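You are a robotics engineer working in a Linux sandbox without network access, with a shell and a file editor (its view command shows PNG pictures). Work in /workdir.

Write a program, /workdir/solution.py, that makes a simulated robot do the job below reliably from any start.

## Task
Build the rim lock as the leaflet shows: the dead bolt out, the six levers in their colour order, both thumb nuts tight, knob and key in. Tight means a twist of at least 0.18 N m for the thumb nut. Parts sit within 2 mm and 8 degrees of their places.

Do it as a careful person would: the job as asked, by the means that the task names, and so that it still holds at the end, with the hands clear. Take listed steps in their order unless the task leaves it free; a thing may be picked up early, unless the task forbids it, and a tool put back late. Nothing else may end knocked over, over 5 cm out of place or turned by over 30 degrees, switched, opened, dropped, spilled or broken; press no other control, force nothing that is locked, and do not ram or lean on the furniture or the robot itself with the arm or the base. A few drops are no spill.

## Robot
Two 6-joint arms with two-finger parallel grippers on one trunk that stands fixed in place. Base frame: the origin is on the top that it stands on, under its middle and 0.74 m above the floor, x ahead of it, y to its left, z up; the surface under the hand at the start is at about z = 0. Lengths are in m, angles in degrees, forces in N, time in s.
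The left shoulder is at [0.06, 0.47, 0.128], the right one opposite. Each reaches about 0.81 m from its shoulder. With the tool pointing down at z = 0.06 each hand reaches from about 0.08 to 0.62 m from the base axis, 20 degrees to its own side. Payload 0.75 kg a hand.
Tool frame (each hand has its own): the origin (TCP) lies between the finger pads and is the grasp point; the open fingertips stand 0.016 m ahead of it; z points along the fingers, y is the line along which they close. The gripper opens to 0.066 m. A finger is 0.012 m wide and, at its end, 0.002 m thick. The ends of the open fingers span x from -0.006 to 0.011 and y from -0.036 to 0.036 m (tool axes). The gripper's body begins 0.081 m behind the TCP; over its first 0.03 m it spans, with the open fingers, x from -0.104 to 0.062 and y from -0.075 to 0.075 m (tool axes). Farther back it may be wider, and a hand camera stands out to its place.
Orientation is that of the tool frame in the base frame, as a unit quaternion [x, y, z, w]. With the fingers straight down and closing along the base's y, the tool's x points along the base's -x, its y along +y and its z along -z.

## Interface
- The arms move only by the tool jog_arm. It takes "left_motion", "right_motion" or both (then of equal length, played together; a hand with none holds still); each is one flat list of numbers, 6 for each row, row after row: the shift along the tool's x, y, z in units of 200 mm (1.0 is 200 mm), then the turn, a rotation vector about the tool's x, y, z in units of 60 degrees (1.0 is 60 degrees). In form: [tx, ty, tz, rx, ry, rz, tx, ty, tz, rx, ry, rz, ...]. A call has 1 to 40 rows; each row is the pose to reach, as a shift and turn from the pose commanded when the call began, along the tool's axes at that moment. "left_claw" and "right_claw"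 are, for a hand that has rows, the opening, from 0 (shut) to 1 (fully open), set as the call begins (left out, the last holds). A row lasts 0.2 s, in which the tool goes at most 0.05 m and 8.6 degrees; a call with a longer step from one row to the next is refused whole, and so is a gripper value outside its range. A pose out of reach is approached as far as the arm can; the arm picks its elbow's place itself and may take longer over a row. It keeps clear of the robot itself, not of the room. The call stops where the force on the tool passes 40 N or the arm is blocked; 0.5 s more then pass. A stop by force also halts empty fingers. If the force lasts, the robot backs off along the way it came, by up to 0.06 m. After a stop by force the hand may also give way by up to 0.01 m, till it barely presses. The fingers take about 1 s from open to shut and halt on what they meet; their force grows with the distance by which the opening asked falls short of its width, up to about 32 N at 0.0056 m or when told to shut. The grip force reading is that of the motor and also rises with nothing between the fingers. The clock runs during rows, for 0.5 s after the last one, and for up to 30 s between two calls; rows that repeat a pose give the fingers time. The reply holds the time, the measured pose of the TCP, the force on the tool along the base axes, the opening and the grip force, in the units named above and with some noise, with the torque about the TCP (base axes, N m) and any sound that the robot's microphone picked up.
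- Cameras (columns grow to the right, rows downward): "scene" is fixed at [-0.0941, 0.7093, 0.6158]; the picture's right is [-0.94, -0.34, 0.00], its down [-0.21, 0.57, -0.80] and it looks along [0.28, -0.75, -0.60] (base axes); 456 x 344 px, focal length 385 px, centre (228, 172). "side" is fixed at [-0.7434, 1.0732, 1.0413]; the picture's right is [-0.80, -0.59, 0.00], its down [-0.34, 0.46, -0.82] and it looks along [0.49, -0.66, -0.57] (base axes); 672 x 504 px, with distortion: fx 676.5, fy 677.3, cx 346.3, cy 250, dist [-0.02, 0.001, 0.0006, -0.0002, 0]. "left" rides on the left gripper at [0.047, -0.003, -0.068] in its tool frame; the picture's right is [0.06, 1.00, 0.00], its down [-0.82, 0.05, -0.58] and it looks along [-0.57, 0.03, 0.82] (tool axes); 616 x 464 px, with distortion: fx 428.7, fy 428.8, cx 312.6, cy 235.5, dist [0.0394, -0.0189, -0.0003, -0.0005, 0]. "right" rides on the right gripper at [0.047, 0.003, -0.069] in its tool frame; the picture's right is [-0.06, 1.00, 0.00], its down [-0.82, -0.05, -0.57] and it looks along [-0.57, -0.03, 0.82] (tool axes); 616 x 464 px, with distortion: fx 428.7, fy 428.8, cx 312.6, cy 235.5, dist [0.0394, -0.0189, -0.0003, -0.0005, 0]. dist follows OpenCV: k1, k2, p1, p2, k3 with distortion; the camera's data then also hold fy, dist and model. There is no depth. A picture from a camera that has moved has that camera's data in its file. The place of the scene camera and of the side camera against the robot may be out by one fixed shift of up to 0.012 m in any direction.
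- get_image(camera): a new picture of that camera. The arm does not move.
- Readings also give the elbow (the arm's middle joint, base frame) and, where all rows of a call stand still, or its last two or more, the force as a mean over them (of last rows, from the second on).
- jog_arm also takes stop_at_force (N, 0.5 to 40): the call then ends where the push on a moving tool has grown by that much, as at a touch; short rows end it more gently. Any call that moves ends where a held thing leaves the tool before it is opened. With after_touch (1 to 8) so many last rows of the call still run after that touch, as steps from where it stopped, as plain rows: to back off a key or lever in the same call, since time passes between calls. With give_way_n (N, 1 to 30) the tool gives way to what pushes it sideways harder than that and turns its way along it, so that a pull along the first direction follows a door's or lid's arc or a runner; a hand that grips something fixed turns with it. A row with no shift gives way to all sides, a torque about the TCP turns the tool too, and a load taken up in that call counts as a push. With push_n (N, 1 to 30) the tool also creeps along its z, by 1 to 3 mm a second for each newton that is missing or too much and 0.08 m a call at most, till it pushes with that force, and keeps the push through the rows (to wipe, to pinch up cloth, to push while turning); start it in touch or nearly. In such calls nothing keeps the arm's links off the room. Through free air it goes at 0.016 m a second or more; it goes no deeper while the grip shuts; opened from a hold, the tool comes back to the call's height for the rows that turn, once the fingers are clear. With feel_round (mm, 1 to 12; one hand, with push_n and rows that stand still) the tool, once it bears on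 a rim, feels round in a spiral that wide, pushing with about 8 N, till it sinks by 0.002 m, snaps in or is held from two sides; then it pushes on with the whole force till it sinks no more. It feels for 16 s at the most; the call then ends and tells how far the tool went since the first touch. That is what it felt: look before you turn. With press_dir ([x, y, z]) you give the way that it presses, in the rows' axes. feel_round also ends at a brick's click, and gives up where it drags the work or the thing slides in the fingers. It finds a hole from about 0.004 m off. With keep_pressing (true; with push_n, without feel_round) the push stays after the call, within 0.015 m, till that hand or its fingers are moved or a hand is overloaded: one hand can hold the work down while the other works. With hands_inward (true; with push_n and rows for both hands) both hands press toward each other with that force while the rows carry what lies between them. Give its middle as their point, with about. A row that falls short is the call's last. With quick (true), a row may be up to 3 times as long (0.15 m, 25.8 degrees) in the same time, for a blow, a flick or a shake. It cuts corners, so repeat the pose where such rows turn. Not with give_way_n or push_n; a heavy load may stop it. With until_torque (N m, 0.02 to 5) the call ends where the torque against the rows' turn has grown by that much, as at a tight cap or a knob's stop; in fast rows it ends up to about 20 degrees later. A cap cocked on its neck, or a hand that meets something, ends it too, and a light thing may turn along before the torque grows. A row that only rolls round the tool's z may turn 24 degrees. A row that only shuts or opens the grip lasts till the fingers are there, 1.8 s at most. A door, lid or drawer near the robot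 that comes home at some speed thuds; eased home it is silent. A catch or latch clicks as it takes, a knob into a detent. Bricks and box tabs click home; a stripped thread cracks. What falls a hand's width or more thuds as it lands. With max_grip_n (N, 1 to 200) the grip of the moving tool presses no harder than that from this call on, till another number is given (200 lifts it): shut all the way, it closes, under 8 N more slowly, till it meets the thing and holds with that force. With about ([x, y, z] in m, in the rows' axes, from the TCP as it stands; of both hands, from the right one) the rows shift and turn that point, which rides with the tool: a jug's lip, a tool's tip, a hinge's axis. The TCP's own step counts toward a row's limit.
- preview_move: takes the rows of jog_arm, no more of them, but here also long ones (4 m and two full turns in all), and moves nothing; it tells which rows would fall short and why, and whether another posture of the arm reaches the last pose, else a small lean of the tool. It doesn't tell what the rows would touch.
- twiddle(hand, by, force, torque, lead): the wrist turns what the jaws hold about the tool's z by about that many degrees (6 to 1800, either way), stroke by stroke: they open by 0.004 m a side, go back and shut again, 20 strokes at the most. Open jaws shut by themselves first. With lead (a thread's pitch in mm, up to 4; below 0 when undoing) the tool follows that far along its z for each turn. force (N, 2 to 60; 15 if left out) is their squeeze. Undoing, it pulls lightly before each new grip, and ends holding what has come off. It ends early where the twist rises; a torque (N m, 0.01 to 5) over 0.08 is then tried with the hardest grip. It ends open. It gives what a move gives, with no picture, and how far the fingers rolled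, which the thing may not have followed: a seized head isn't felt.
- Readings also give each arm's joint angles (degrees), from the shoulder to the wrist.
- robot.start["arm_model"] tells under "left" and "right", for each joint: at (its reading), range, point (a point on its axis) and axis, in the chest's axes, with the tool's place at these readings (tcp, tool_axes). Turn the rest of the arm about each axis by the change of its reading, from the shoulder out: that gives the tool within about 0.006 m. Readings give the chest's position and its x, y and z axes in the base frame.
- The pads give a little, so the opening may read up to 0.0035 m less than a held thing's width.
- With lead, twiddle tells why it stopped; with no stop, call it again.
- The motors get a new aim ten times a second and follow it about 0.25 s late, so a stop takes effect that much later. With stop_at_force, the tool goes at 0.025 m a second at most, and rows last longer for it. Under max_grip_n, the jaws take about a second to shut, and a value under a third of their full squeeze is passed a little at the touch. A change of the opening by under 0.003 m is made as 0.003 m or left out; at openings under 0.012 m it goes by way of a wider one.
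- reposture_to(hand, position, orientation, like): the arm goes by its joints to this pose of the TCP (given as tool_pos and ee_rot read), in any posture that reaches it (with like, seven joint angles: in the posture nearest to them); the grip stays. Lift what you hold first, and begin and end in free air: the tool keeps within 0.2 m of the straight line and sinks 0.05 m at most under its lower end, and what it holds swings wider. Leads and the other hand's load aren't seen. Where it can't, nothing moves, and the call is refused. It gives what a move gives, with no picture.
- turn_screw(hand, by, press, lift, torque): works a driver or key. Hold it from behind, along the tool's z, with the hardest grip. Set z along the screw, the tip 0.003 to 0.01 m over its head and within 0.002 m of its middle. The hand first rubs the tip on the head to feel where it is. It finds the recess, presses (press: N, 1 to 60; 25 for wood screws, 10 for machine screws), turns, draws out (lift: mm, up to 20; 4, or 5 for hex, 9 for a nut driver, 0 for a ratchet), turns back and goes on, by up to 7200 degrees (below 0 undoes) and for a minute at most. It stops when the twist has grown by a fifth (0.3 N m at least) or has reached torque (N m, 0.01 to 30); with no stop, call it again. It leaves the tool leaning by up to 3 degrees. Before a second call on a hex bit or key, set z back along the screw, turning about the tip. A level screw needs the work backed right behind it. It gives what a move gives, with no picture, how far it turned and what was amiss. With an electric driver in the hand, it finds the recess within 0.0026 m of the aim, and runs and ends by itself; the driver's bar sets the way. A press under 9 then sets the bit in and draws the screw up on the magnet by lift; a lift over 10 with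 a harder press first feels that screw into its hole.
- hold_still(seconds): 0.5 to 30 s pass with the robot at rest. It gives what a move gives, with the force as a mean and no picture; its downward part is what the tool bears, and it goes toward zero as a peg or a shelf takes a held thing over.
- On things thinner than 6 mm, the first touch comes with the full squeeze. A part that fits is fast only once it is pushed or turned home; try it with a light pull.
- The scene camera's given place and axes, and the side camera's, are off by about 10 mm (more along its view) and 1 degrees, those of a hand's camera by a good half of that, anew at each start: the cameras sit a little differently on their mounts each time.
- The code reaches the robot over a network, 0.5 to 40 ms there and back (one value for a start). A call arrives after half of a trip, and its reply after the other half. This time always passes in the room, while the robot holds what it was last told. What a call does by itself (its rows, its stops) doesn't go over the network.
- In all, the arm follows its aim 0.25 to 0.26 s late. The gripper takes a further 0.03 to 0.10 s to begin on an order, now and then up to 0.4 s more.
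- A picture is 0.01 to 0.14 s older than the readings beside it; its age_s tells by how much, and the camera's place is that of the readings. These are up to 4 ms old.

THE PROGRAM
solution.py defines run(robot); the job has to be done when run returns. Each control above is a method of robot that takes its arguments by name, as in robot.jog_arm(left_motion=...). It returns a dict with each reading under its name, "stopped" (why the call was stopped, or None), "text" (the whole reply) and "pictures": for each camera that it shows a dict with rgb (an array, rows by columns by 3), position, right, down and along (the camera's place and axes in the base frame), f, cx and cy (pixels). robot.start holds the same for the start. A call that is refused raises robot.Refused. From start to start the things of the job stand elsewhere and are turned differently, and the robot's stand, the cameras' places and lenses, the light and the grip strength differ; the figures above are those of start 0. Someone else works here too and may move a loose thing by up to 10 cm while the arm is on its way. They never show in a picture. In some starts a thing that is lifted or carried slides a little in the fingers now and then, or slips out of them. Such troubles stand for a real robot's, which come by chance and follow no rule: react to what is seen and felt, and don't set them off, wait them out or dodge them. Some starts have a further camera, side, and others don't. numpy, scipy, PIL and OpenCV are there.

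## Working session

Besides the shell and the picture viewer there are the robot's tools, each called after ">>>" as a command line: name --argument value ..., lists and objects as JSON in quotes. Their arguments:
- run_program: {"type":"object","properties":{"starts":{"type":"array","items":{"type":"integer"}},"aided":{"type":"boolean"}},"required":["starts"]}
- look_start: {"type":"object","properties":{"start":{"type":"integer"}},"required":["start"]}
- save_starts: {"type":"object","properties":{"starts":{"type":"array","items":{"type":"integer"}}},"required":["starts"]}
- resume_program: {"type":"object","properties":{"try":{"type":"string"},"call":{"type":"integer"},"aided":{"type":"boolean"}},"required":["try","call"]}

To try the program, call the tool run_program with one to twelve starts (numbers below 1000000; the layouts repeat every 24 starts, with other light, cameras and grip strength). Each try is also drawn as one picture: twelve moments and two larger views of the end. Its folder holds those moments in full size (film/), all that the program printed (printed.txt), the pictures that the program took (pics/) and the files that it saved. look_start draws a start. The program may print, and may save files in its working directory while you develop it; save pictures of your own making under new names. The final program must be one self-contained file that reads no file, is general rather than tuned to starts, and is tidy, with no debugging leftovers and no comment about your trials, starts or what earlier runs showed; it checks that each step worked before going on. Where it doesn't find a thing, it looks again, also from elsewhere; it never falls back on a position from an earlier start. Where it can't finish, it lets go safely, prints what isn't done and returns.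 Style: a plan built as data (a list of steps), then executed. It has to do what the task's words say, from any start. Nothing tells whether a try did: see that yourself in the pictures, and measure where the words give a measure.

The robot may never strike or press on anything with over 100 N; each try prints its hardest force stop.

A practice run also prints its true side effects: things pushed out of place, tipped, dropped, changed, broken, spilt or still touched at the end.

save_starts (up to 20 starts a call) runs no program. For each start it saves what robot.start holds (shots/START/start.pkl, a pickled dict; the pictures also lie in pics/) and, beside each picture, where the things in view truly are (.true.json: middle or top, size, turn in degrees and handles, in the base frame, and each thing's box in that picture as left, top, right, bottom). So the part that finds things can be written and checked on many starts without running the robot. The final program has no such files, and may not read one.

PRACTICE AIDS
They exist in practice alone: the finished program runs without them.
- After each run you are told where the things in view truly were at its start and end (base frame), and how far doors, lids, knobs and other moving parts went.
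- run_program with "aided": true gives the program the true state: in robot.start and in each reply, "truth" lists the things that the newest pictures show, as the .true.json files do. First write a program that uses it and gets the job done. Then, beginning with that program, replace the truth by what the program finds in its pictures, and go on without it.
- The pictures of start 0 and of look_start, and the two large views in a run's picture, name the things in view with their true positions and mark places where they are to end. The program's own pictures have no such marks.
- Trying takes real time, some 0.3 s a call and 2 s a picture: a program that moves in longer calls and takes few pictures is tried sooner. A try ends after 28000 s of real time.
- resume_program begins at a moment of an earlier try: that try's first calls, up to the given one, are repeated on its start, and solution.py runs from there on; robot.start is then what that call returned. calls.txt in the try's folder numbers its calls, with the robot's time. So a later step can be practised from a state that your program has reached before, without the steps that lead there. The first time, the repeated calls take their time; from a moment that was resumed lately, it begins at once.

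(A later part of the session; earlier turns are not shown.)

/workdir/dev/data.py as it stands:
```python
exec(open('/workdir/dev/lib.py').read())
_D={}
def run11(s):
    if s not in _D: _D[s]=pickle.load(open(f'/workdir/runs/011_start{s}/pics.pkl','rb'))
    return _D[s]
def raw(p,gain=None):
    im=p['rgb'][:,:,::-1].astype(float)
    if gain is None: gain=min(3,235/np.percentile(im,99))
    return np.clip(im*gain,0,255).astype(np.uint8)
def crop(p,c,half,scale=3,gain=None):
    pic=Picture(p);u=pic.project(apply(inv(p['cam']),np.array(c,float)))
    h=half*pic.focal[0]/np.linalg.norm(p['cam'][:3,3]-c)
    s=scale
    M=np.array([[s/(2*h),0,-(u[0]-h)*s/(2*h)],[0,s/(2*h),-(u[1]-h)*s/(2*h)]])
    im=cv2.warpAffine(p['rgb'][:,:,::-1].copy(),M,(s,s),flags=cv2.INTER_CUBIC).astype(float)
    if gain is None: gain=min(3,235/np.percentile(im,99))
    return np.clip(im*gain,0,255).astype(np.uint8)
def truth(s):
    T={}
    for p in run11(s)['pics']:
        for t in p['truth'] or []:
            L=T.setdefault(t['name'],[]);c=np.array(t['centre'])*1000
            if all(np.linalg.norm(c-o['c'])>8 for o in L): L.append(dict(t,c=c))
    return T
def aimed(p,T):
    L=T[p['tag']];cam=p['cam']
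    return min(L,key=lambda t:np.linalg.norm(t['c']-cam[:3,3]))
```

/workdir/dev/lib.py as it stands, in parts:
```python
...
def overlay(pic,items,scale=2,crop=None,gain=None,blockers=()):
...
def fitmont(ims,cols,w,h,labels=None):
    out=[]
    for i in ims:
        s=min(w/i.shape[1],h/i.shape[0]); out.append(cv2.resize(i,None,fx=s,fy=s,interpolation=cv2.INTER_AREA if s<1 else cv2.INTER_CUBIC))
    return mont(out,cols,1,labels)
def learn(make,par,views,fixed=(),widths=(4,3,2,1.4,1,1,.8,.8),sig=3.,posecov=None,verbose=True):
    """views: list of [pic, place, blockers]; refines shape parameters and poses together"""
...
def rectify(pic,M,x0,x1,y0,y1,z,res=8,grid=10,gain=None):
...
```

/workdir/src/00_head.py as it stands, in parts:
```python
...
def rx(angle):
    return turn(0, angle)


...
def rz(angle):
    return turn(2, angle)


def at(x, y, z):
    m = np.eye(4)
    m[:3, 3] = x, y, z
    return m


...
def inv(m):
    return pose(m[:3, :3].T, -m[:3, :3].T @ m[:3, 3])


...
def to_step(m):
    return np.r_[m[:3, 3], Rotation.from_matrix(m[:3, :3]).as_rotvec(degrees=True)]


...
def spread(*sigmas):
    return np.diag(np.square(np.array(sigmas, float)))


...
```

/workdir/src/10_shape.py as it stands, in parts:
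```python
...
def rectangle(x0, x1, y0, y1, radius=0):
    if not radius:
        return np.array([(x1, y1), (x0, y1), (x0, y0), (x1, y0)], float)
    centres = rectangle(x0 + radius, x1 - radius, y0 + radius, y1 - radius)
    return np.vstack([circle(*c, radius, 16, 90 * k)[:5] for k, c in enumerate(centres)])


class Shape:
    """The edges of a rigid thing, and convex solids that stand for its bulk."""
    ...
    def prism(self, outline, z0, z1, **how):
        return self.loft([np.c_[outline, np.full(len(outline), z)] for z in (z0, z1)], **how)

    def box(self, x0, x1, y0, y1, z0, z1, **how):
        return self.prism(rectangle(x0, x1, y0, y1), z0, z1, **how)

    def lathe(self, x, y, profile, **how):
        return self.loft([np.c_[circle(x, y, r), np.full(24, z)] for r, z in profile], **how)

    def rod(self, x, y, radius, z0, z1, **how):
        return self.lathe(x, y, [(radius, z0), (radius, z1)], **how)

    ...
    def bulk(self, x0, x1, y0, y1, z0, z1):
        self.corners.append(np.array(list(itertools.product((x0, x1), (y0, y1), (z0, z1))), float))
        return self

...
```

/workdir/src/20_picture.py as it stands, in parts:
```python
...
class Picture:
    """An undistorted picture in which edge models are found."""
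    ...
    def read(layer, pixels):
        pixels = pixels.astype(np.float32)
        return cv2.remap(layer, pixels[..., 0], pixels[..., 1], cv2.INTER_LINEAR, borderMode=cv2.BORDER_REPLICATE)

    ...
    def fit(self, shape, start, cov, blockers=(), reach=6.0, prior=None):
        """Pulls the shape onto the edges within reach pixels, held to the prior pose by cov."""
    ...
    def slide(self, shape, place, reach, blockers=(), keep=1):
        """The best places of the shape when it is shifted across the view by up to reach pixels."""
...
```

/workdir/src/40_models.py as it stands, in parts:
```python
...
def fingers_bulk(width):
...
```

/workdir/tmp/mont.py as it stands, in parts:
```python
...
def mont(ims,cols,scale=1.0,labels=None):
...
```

View /workdir/tmp/a.png

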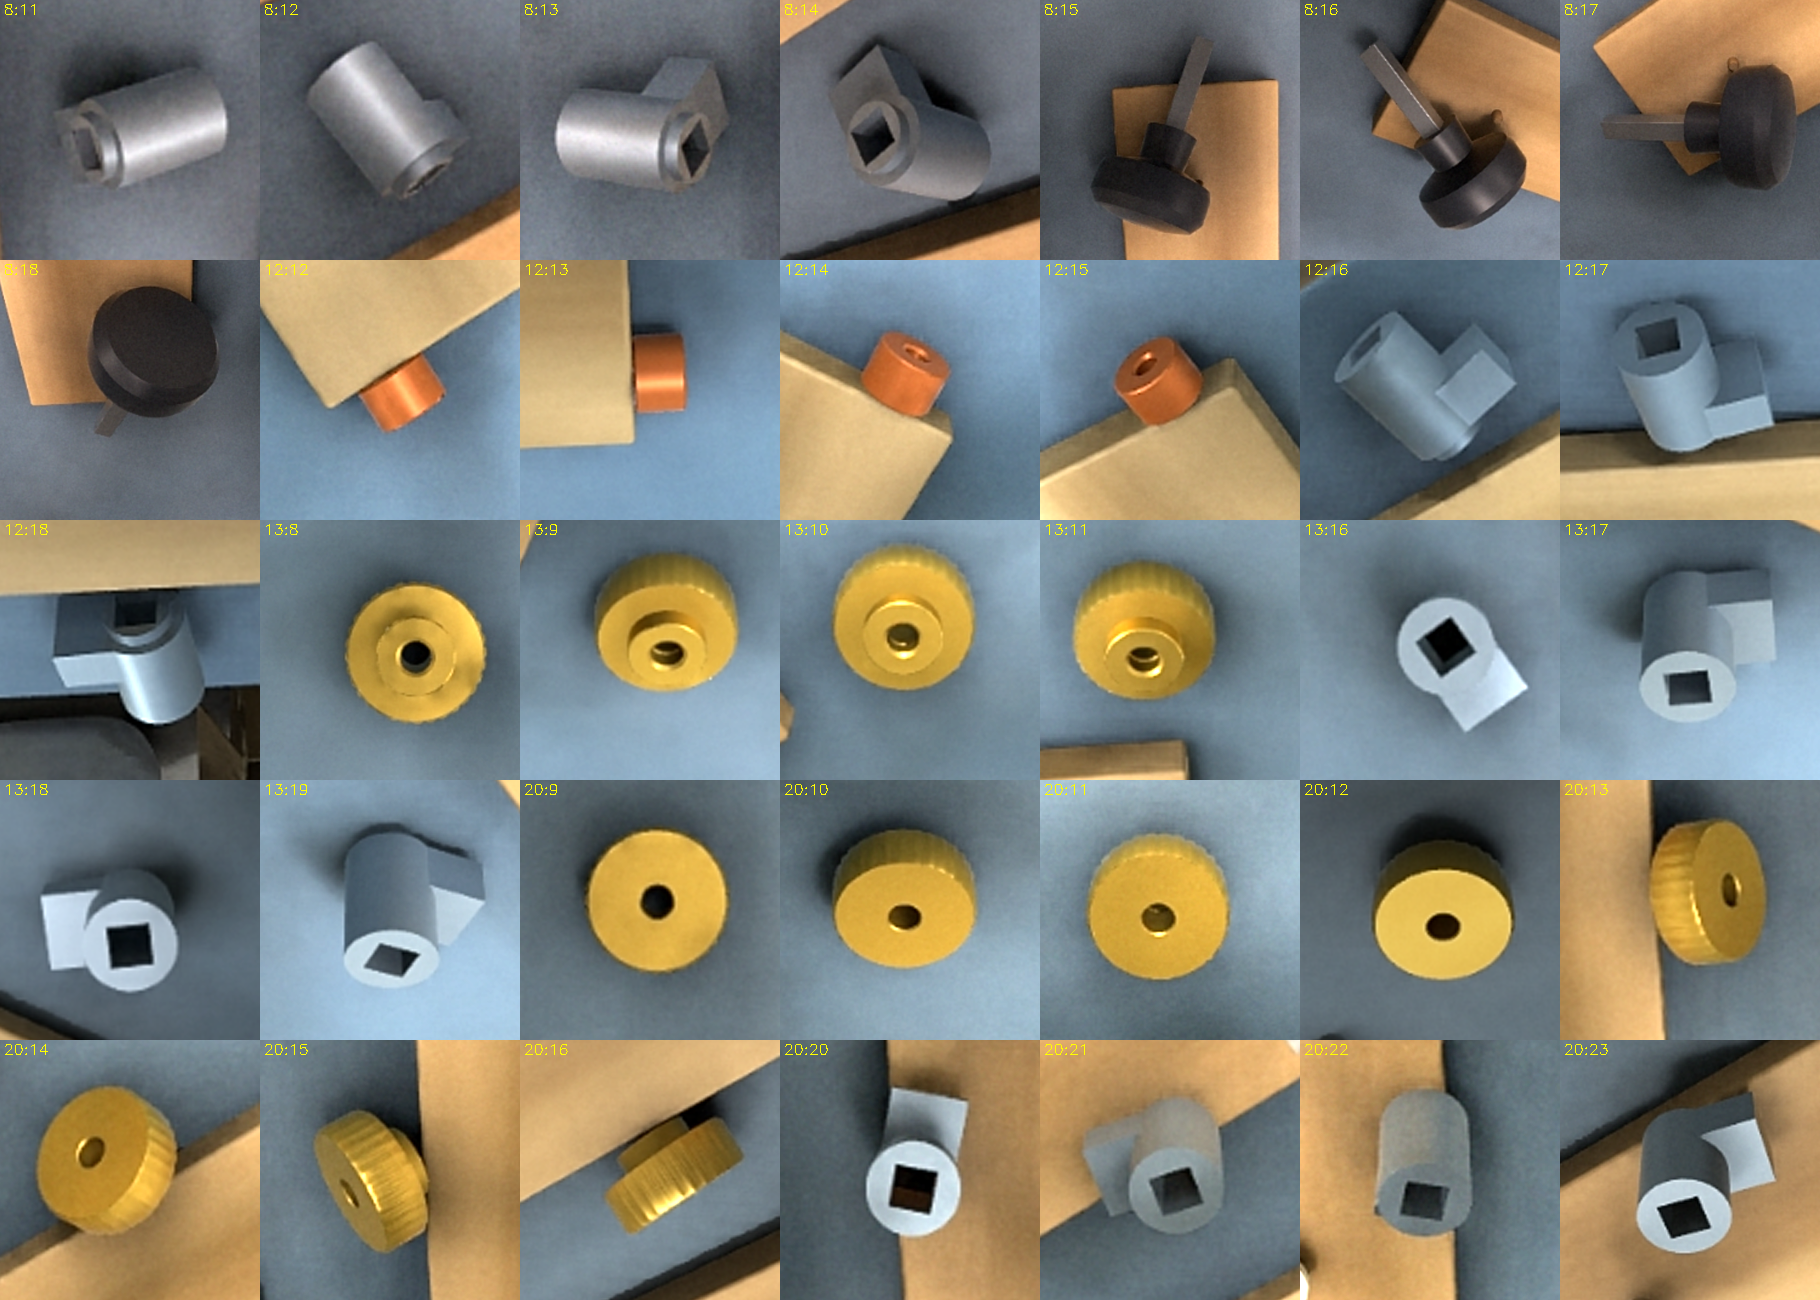

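```bash
cd /workdir && cat > tmp/m1.py <<'E'
exec(open('/workdir/dev/data.py').read())
P=run11(0)['pics']
def rect(i,place,*a,**k): return rectify(Picture(P[i]),inv(P[i]['cam'])@place,*a,**k)
B=at(41,-192,20)@rz(-94);L=at(97,-197,20)@rz(-94)
ims=[rect(28,B,-65,65,-18,18,3,7),rect(26,B,-65,65,-18,18,3,7),rect(25,B,-65,65,-18,18,22,7),rect(27,B,-65,65,-18,18,22,7)]
ims+=[rect(34,L,-65,65,-20,20,18,7),rect(32,L,-65,65,-20,20,18,7),rect(31,L,-65,65,-20,20,6,7),rect(32,L,-65,65,-20,20,6,7)]
ims+=[rect(35,L@rx(90),-65,65,-10,30,13,7),rect(36,L@rx(90),-65,65,-10,30,-13,7)]
ims+=[rect(29,B@rx(90),-65,65,-10,30,11,7),rect(30,B@rx(90),-65,65,-10,30,-11,7)]
cv2.imwrite('tmp/a.png',mont(ims,2,1))
cv2.imwrite('tmp/b.png',mont([raw(P[i]) for i in range(57,63)],3,1,list(range(57,63))))
E
python3 tmp/m1.py
```

```text
(no output)
```

View /workdir/tmp/a.png

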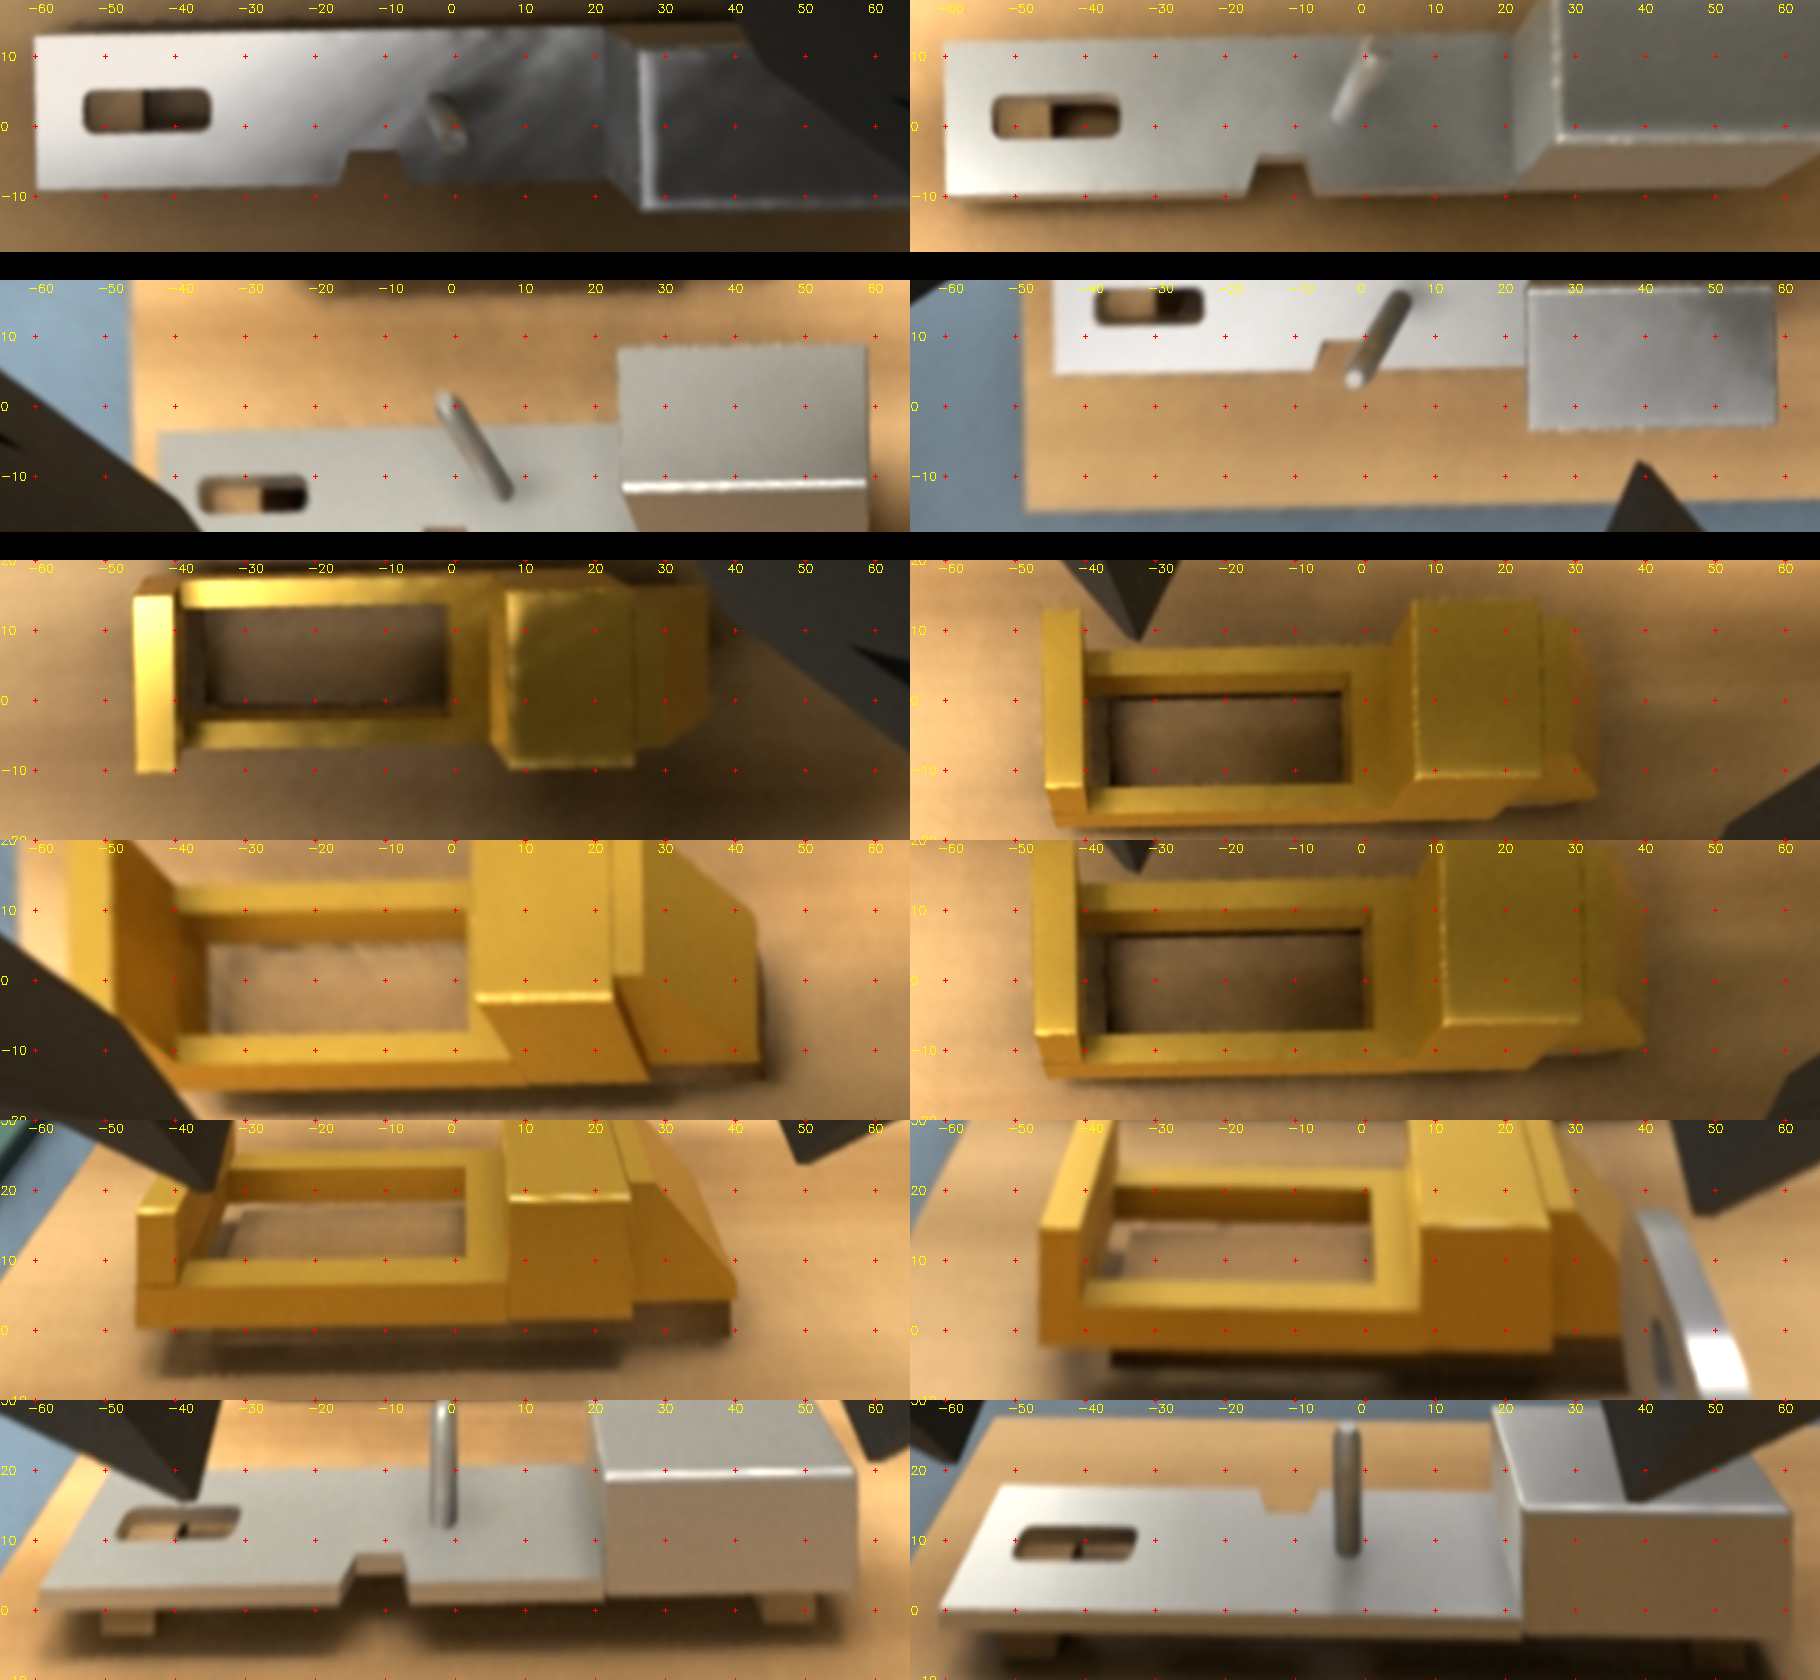

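View /workdir/tmp/b.png

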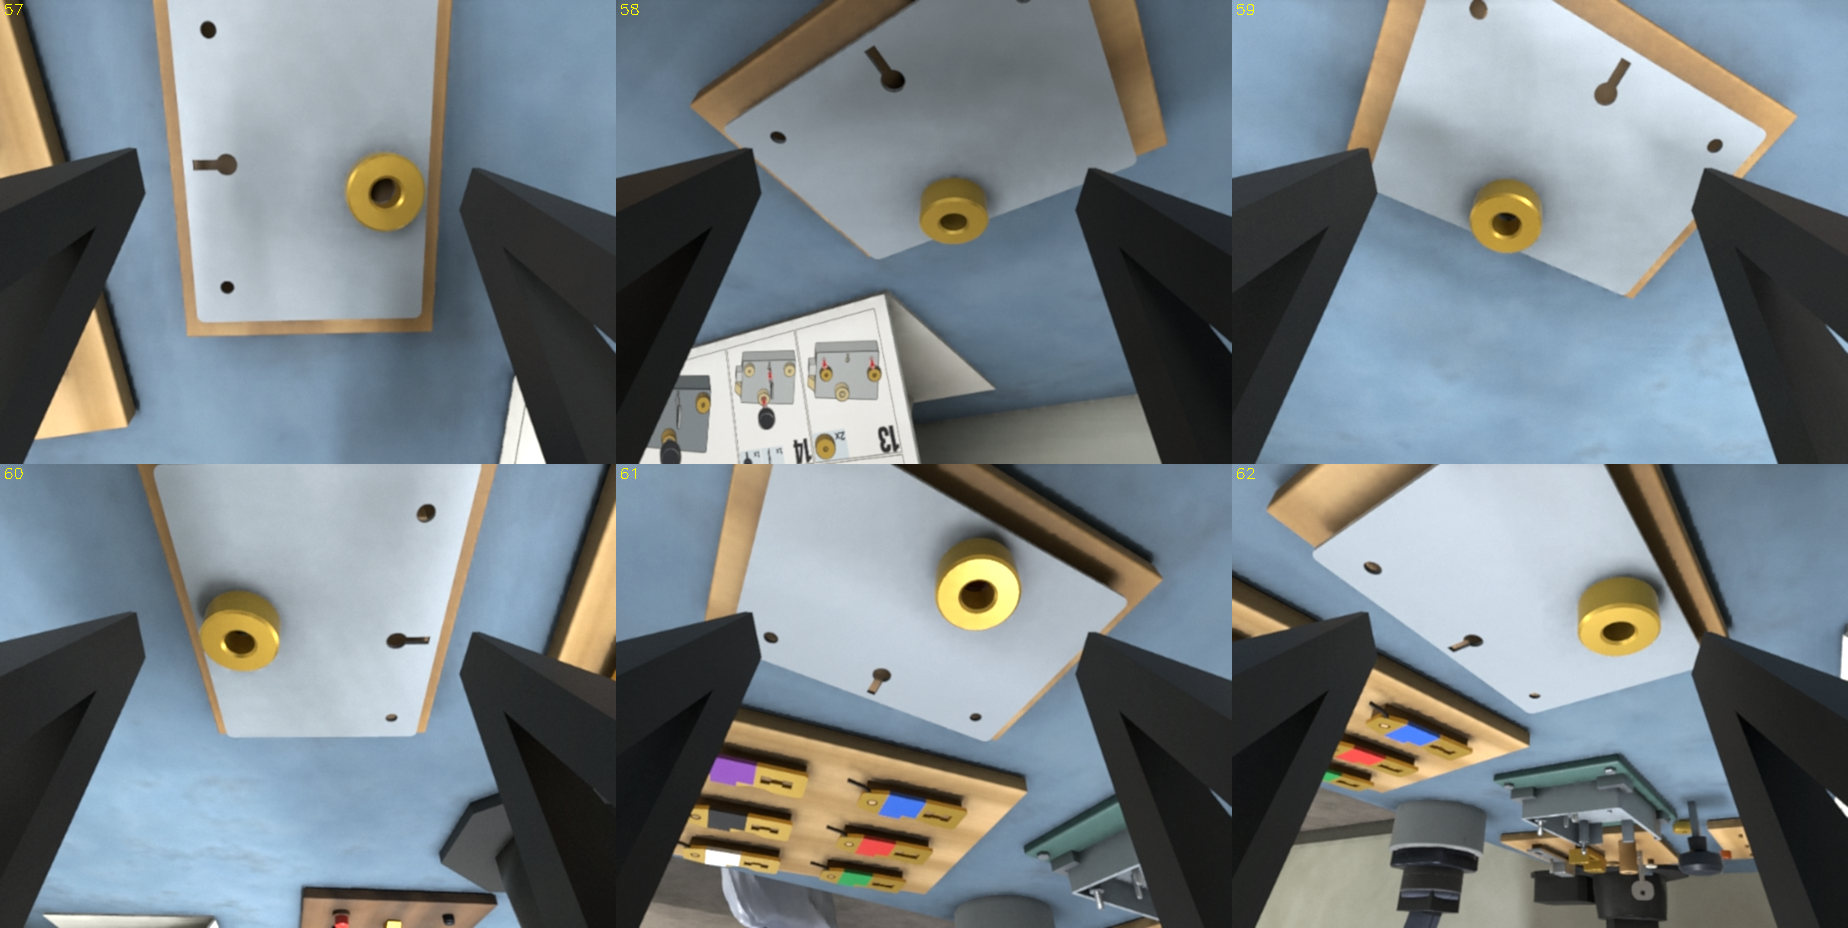

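```bash
cd /workdir && cat >> dev/data.py <<'E'
def views_of(s,idx,place,shape,extra=(),reach=24,cov=spread(3,3,3,1.5,1.5,1.5)):
    V=[]
    for i in idx:
        p=run11(s)['pics'][i];pic=Picture(p);bl=[(fingers_bulk(p['width']),inv(p['Y']),1.5)]+[(sh,inv(p['cam'])@M,m) for sh,M,m in extra]
        M=inv(p['cam'])@place
        c=[pic.fit(shape,m,cov,bl,reach=8) for _,m in pic.slide(shape,M,reach,bl,3)]
        if not c: continue
        f=max(c,key=lambda f:f.score);V.append([pic,f.place,bl,p])
    return V
def show(V,sh,name='tmp/a.png',cols=4,w=450,h=330):
    cv2.imwrite(name,fitmont([overlay(v[0],[(sh,v[1])],4,'auto',blockers=v[2]) for v in V],cols,w,h))
def worlds(V,ref):
    for v in V: print(to_step(inv(ref)@v[3]['cam']@v[1]).round(1))
E
cat > tmp/m2.py <<'E'
exec(open('/workdir/dev/data.py').read())
def bolt(p):
    s=Shape();w=p['w']
    s.prism(np.array([(p['hx'],w),(-60,w),(-60,-w),(p['n0'],-w),(p['n1'],p['ny']),(p['n2'],p['ny']),(p['n3'],-w),(p['hx'],-w)]),0,p['t'],solid=False)
    s.edges=s.edges[~np.all(s.edges[:,:2,0]>p['hx']-.3,axis=1)]
    s.bulk(-60,p['hx'],p['ny'],w,0,p['t'])
    s.prism(rectangle(p['s0'],p['s1'],-p['sw']+p['sy'],p['sw']+p['sy'],2),0,p['t'],hole=True)
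    s.box(p['hx'],60,-p['hw'],p['hw'],0,p['h'])
    s.lathe(p['px'],p['py'],[(p['pr'],p['t']),(p['pr'],p['ph']-1),(p['pr2'],p['ph'])])
    return s
par=dict(w=11,hx=22,n0=-16.5,n1=-15,n2=-8,n3=-6.7,ny=-6,t=3,s0=-53,s1=-35,sw=3,sy=0,hw=11,h=19,px=-2,py=0,pr=2,pr2=1.2,ph=22)
B=at(41,-192,20)@rz(-94)
V=views_of(0,[25,26,27,28,29,30,33,34,36],B,bolt(par))
par=learn(bolt,par,V);worlds(V,B);show(V,bolt(par),cols=3,w=600,h=330)
def latch(p):
    s=Shape();w=p['w'];x0=-44.5
    up=rx(90)
    s.prism(np.array([(x0,0),(p['b1'],0),(p['b1'],p['h']),(p['b0'],p['h']),(p['b0'],p['t']),(p['x1'],p['t']),(p['x1'],p['h2']),(x0,p['h2'])]),-w,w,place=up,solid=False)
    s.bulk(x0,p['x1'],-w,w,0,p['h2']).bulk(p['b0'],p['b1'],-w,w,0,p['h']).bulk(x0,p['b0'],p['ww'],w,0,p['t']).bulk(x0,p['b0'],-w,-p['ww'],0,p['t']).bulk(p['wx'],p['b0'],-w,w,0,p['t'])
    s.box(p['x1'],p['wx'],-p['ww'],p['ww'],0,p['t'],hole=True)
    s.prism(np.array([(p['b1'],p['nz']),(44.5,p['nz']),(44.5,p['ne']),(p['nx'],p['nh']),(p['b1'],p['nh'])]),-p['nw'],p['nw'],place=up)
    return s
par=dict(w=13,b0=8,b1=26,h=18,h2=18,t=6,x1=-39,ww=9,wx=2,nz=0,ne=3,nx=31,nh=17.5,nw=10)
L=at(97,-197,20)@rz(-94)
V=views_of(0,[31,32,33,34,35,36,25,26,29],L,latch(par))
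par=learn(latch,par,V);worlds(V,L);show(V,latch(par),'tmp/b.png',cols=3,w=600,h=330)
E
python3 tmp/m2.py
```

```text
w=11.06 hx=22.41 n0=-16.62 n1=-14.83 n2=-7.91 n3=-6.35 ny=-6.11 t=3.05 s0=-53.18 s1=-34.71 sw=3.12 sy=-0.00 hw=10.72 h=17.58 px=-1.87 py=0.02 pr=2.12 pr2=1.22 ph=21.64
scores [0.8  0.64 0.83 0.75 0.79 0.87 0.86 0.75 0.81]
[-0.7  2.6 -1.5  0.5  0.   1. ]
[-0.4  2.7 -1.5 -0.   0.2  1. ]
[-0.5  2.4 -1.6 -0.1  0.1  0.8]
[-0.3  2.7 -0.8 -0.1 -0.7  1.1]
[-0.7  2.8 -1.4  0.4 -0.   1.1]
[-0.3  1.9 -1.7 -0.2 -0.1  0.9]
[-0.6  2.3 -1.6 -0.4 -0.1  0.9]
[-0.5  2.4 -1.7 -0.6  0.1  0.8]
[-0.4  1.4 -1.7 -0.3  0.   0.6]
w=12.92 b0=9.10 b1=26.91 h=17.42 h2=16.75 t=5.97 x1=-38.79 ww=8.85 wx=3.02 nz=-0.31 ne=1.72 nx=31.40 nh=17.78 nw=9.96
scores [0.69 0.59 0.77 0.61 0.75 0.72 0.75 0.74 0.72]
[-1.3  1.8 -0.4  0.2 -0.1  1.1]
[-1.8  1.9 -0.3  0.2 -0.   1.1]
[-1.1  2.6 -0.8 -0.   0.2  0.6]
[-1.5  2.6 -0.5 -0.1  0.   0.9]
[-1.8  1.6 -0.7  0.2  0.1  1.3]
[-1.3  3.  -0.2 -0.2 -0.2  1. ]
[-1.3  1.4 -0.7  0.3 -0.1  1.1]
[-1.6  1.8 -0.6  0.2 -0.2  1.1]
[-1.7  1.5 -0.8  0.4 -0.2  1.1]
```

View /workdir/tmp/a.png

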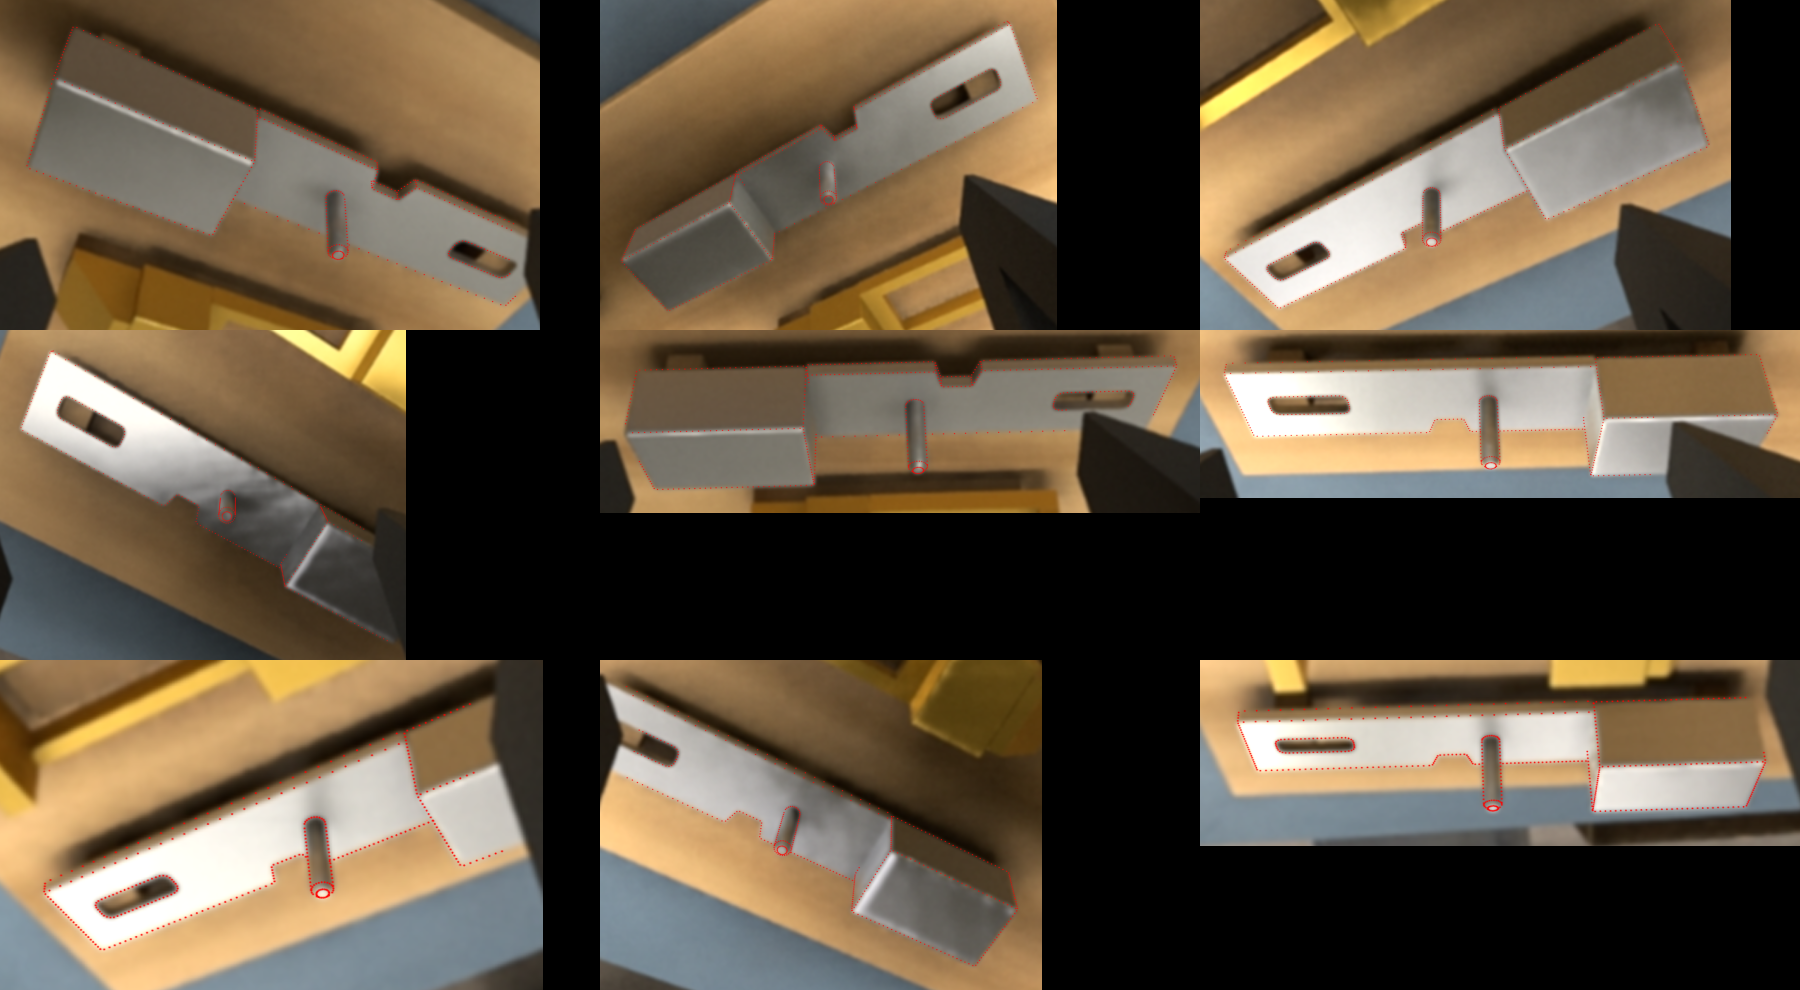

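View /workdir/tmp/b.png

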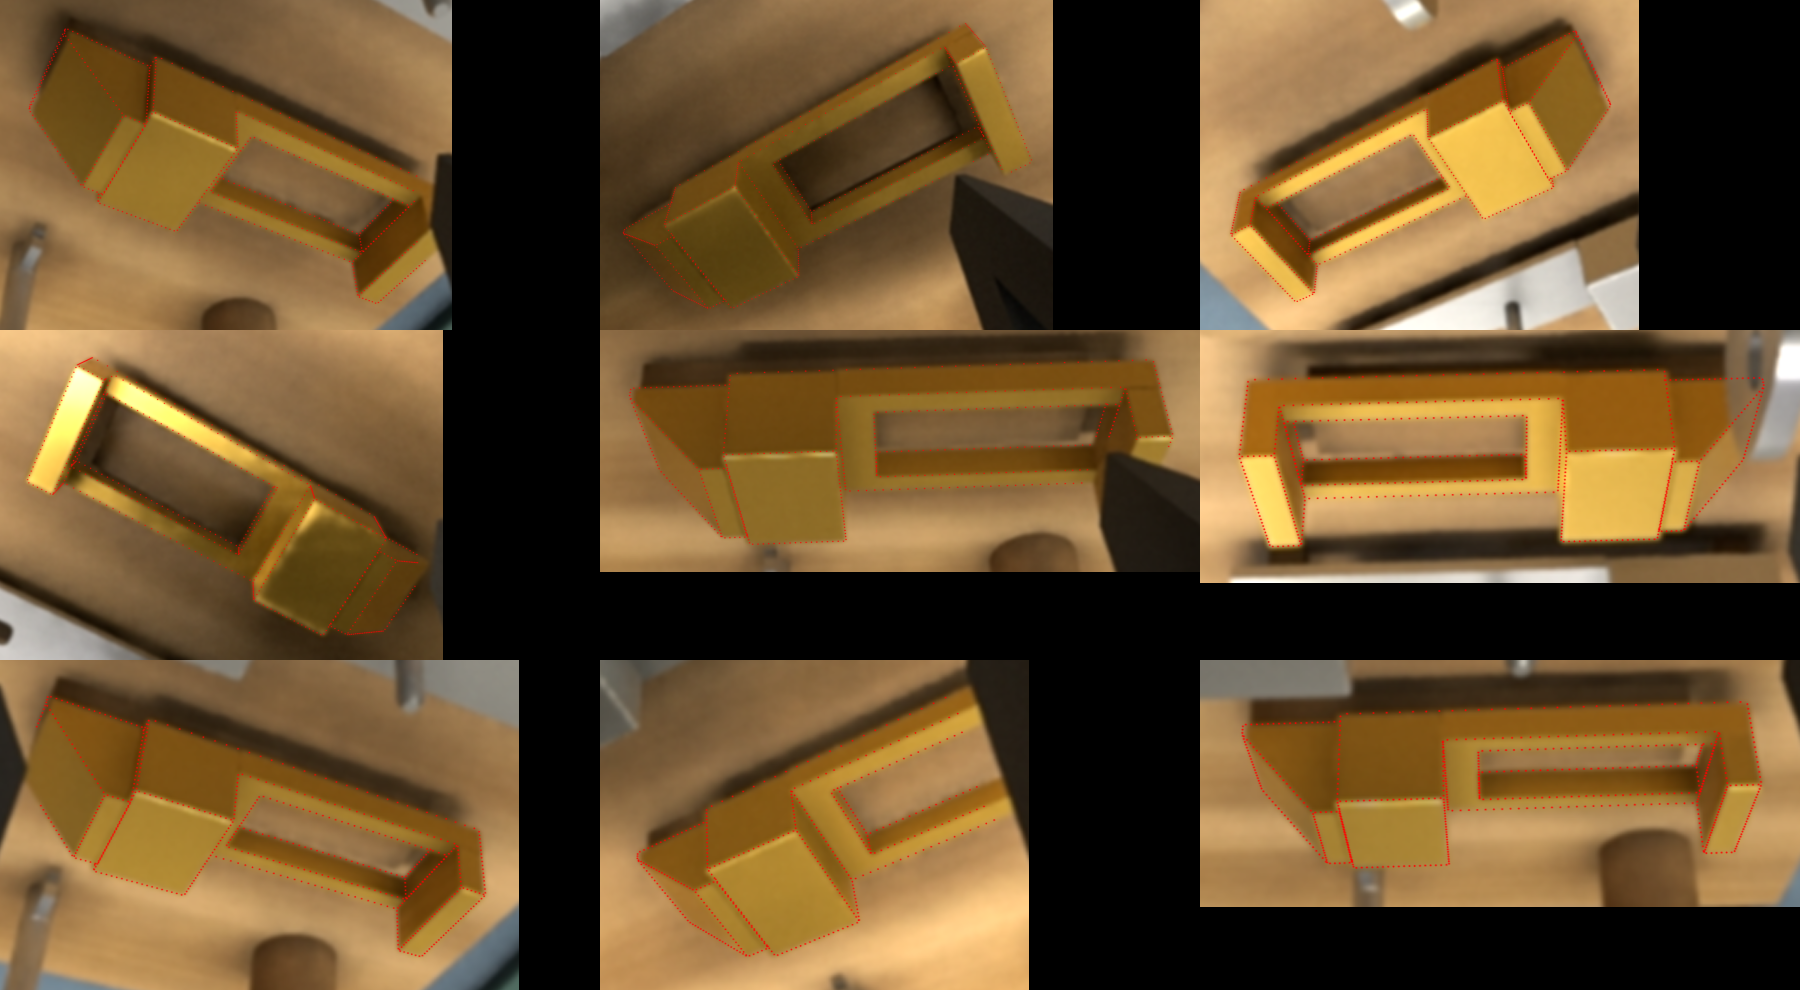

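```bash
cd /workdir && cat > tmp/m3.py <<'E'
exec(open('/workdir/dev/data.py').read())
allV=[]
def study(make,par,sets,**k):
    V=[];refs=[]
    for s,idx,M in sets:
        v=views_of(s,idx,M,make(par));V+=v;refs+=[M]*len(v)
    par=learn(make,par,V,**k)
    print(np.array([to_step(inv(M)@v[3]['cam']@v[1]).round(1) for v,M in zip(V,refs)]).T)
    allV.extend(overlay(v[0],[(make(par),v[1])],4,'auto',blockers=v[2]) for v in V[:8])
    return par
def cover(p):
    s=Shape();t=p['t']
    s.prism(rectangle(-62,62,-p['w'],p['w'],p['r']),0,t)
    s.rod(p['ax'],p['ay'],p['hr'],0,t,hole=True).rod(p['bx'],p['by'],p['hr'],0,t,hole=True)
    a=np.radians(np.linspace(-90+p['ka'],270-p['ka'],16));kx,ky,kr=p['kx'],p['ky'],p['kr'];kw=kr*np.sin(np.radians(p['ka']))
    s.prism(np.vstack([np.c_[kx+kr*np.cos(a),ky+kr*np.sin(a)],[(kx-kw,p['ke']),(kx+kw,p['ke'])]]),0,t,hole=True)
    s.lathe(p['fx'],p['fy'],[(p['R'],t),(p['R'],p['H']-1),(p['R']-1,p['H'])])
    s.lathe(p['fx'],p['fy'],[(p['ri'],p['H']-1),(p['ro'],p['H'])],hole=True)
    return s
if __name__=='__main__':
    study(cover,dict(t=2,w=46,r=2.5,ax=47,ay=-33,bx=-48,by=-33,hr=2.8,kx=-2,ky=-29.6,kr=4,ka=27,ke=-42,fx=8,fy=28,R=13,H=15,ri=5,ro=6),[(0,range(57,63),at(276,269,22)@rz(-86))])
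    def nut(p):
        s=Shape().lathe(0,0,[(p['R'],p['z1']),(p['R'],p['H'])]).rod(0,0,p['r'],0,p['z1'])
        return s.lathe(0,0,[(p['h0'],0),(p['h1'],p['H'])],hole=True)
    study(nut,dict(R=13,z1=4,H=13,r=7,h0=3.8,h1=3),[(13,range(8,12),at(299,-107,13)@rx(180)),(0,range(7,13),at(239,-138,0)),(20,range(9,13),at(335,-370,0))],fixed=['R'])
    def ring(p): return Shape().rod(0,0,p['R'],0,p['H']).rod(0,0,p['r'],0,p['H'],hole=True)
    study(ring,dict(R=7,H=9,r=2.5),[(0,range(13,19),at(262,-268,12)),(13,range(12,16),at(-24,-255,0)),(20,range(17,20),at(253,-374,0))],fixed=['R'])
    study(ring,dict(R=8,H=3,r=3),[(0,range(43,47),at(153,-296,20))],fixed=['R'])
    cv2.imwrite('tmp/a.png',fitmont(allV,7,260,260))
E
python3 tmp/m3.py
```

```text
t=0.06 w=46.27 r=3.63 ax=46.96 ay=-33.12 bx=-47.91 by=-33.09 hr=2.69 kx=-1.94 ky=-30.14 kr=3.92 ka=28.61(±0.4) ke=-42.65 fx=8.02 fy=28.04 R=14.02 H=12.56 ri=5.00(±3.0) ro=6.27
scores [0.64 0.78 0.8  0.78 0.87 0.85]
[[-3.9 -3.7 -4.  -4.3 -3.8 -3.8]
 [-3.6 -3.6 -3.4 -3.3 -4.1 -3.9]
 [ 1.8  1.   0.8  0.7  0.9  0.9]
 [ 1.6  0.3 -0.1  0.3  0.4  0.5]
 [-0.2 -0.  -0.1 -0.   0.   0. ]
 [ 0.9  0.7  0.8  0.8  0.8  0.9]]
z1=3.79 H=12.93 r=7.15 h0=2.99 h1=3.01
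scores [0.81 0.79 0.76 0.66 0.85 0.9  0.85 0.9  0.78 0.9  0.98 0.88 0.8  0.89]
[[ -4.5  -0.1  -2.2  -4.9   1.7   6.5   6.5  -4.   -0.4  -2.5  -1.7   2.8   1.7  -5.9]
 [ -1.8  -3.6   0.2   2.6   4.3   5.7   1.1   6.7   1.7   9.9  -1.    0.1  -3.7   0.9]
 [  7.2   6.8   7.8   7.   -9.5  -6.7 -10.2  -8.9  -9.5  -6.8 -11.2  -6.9  -8.4  -8.1]
 [ -0.3  -0.6  -1.4  -0.3   0.2  -0.8  -0.4  -0.   -2.1  -0.2  -0.4  -0.9  -2.   -0. ]
 [ -0.4   0.6   1.8  -0.8   0.3  -0.2  -3.    0.1  -2.   -0.    2.2   0.2  -3.   -0.2]
 [ -0.2  -4.4  -0.2  -3.9   1.1   4.1  -4.5  -2.7  -0.7  -0.3   0.5   2.1   3.8  -0.4]]
H=8.72 r=2.27
scores [0.9  0.81 0.8  0.86 0.79 0.69 0.81 0.9  0.94 0.9  0.79 0.92 0.88]
[[ 4.   5.2  3.8  3.3  2.4  2.6 -6.2 -4.6 -6.  -6.2 -1.9 -2.3 -2.9]
 [ 4.3  4.4  3.1  2.2  4.2  3.3  1.7  1.8  1.4  0.8 -1.2 -3.8  0.6]
 [-3.9 -3.6 -2.2 -2.1 -2.7 -3.9 -0.7 -3.9 -2.  -3.6 -6.4 -3.8 -3. ]
 [ 3.6 -1.6 -1.7 -3.7 -2.  -0.2 -0.7 -1.1 -2.8 -3.3  0.9 -3.5 -0.1]
 [-6.2 -1.6 -1.9 -0.4 -1.6 -1.5  0.1 -2.4 -3.6 -0.2  1.7  0.  -0.4]
 [-0.2 -2.2  1.2 -2.1 -1.8  2.6 -0.6 -1.  -2.3  2.8  0.   2.1 -0.2]]
H=2.53 r=3.34
scores [0.95 0.82 0.82 0.86]
[[ 3.1  3.   2.4  1.1]
 [ 1.3  1.4  1.4  1.1]
 [-1.6 -0.4 -1.7 -2.2]
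 [ 2.7 -1.2 -0.2 -0.4]
 [-2.4 -1.9  0.4  1.3]
 [ 0.3  0.3 -2.1 -3.6]]
```

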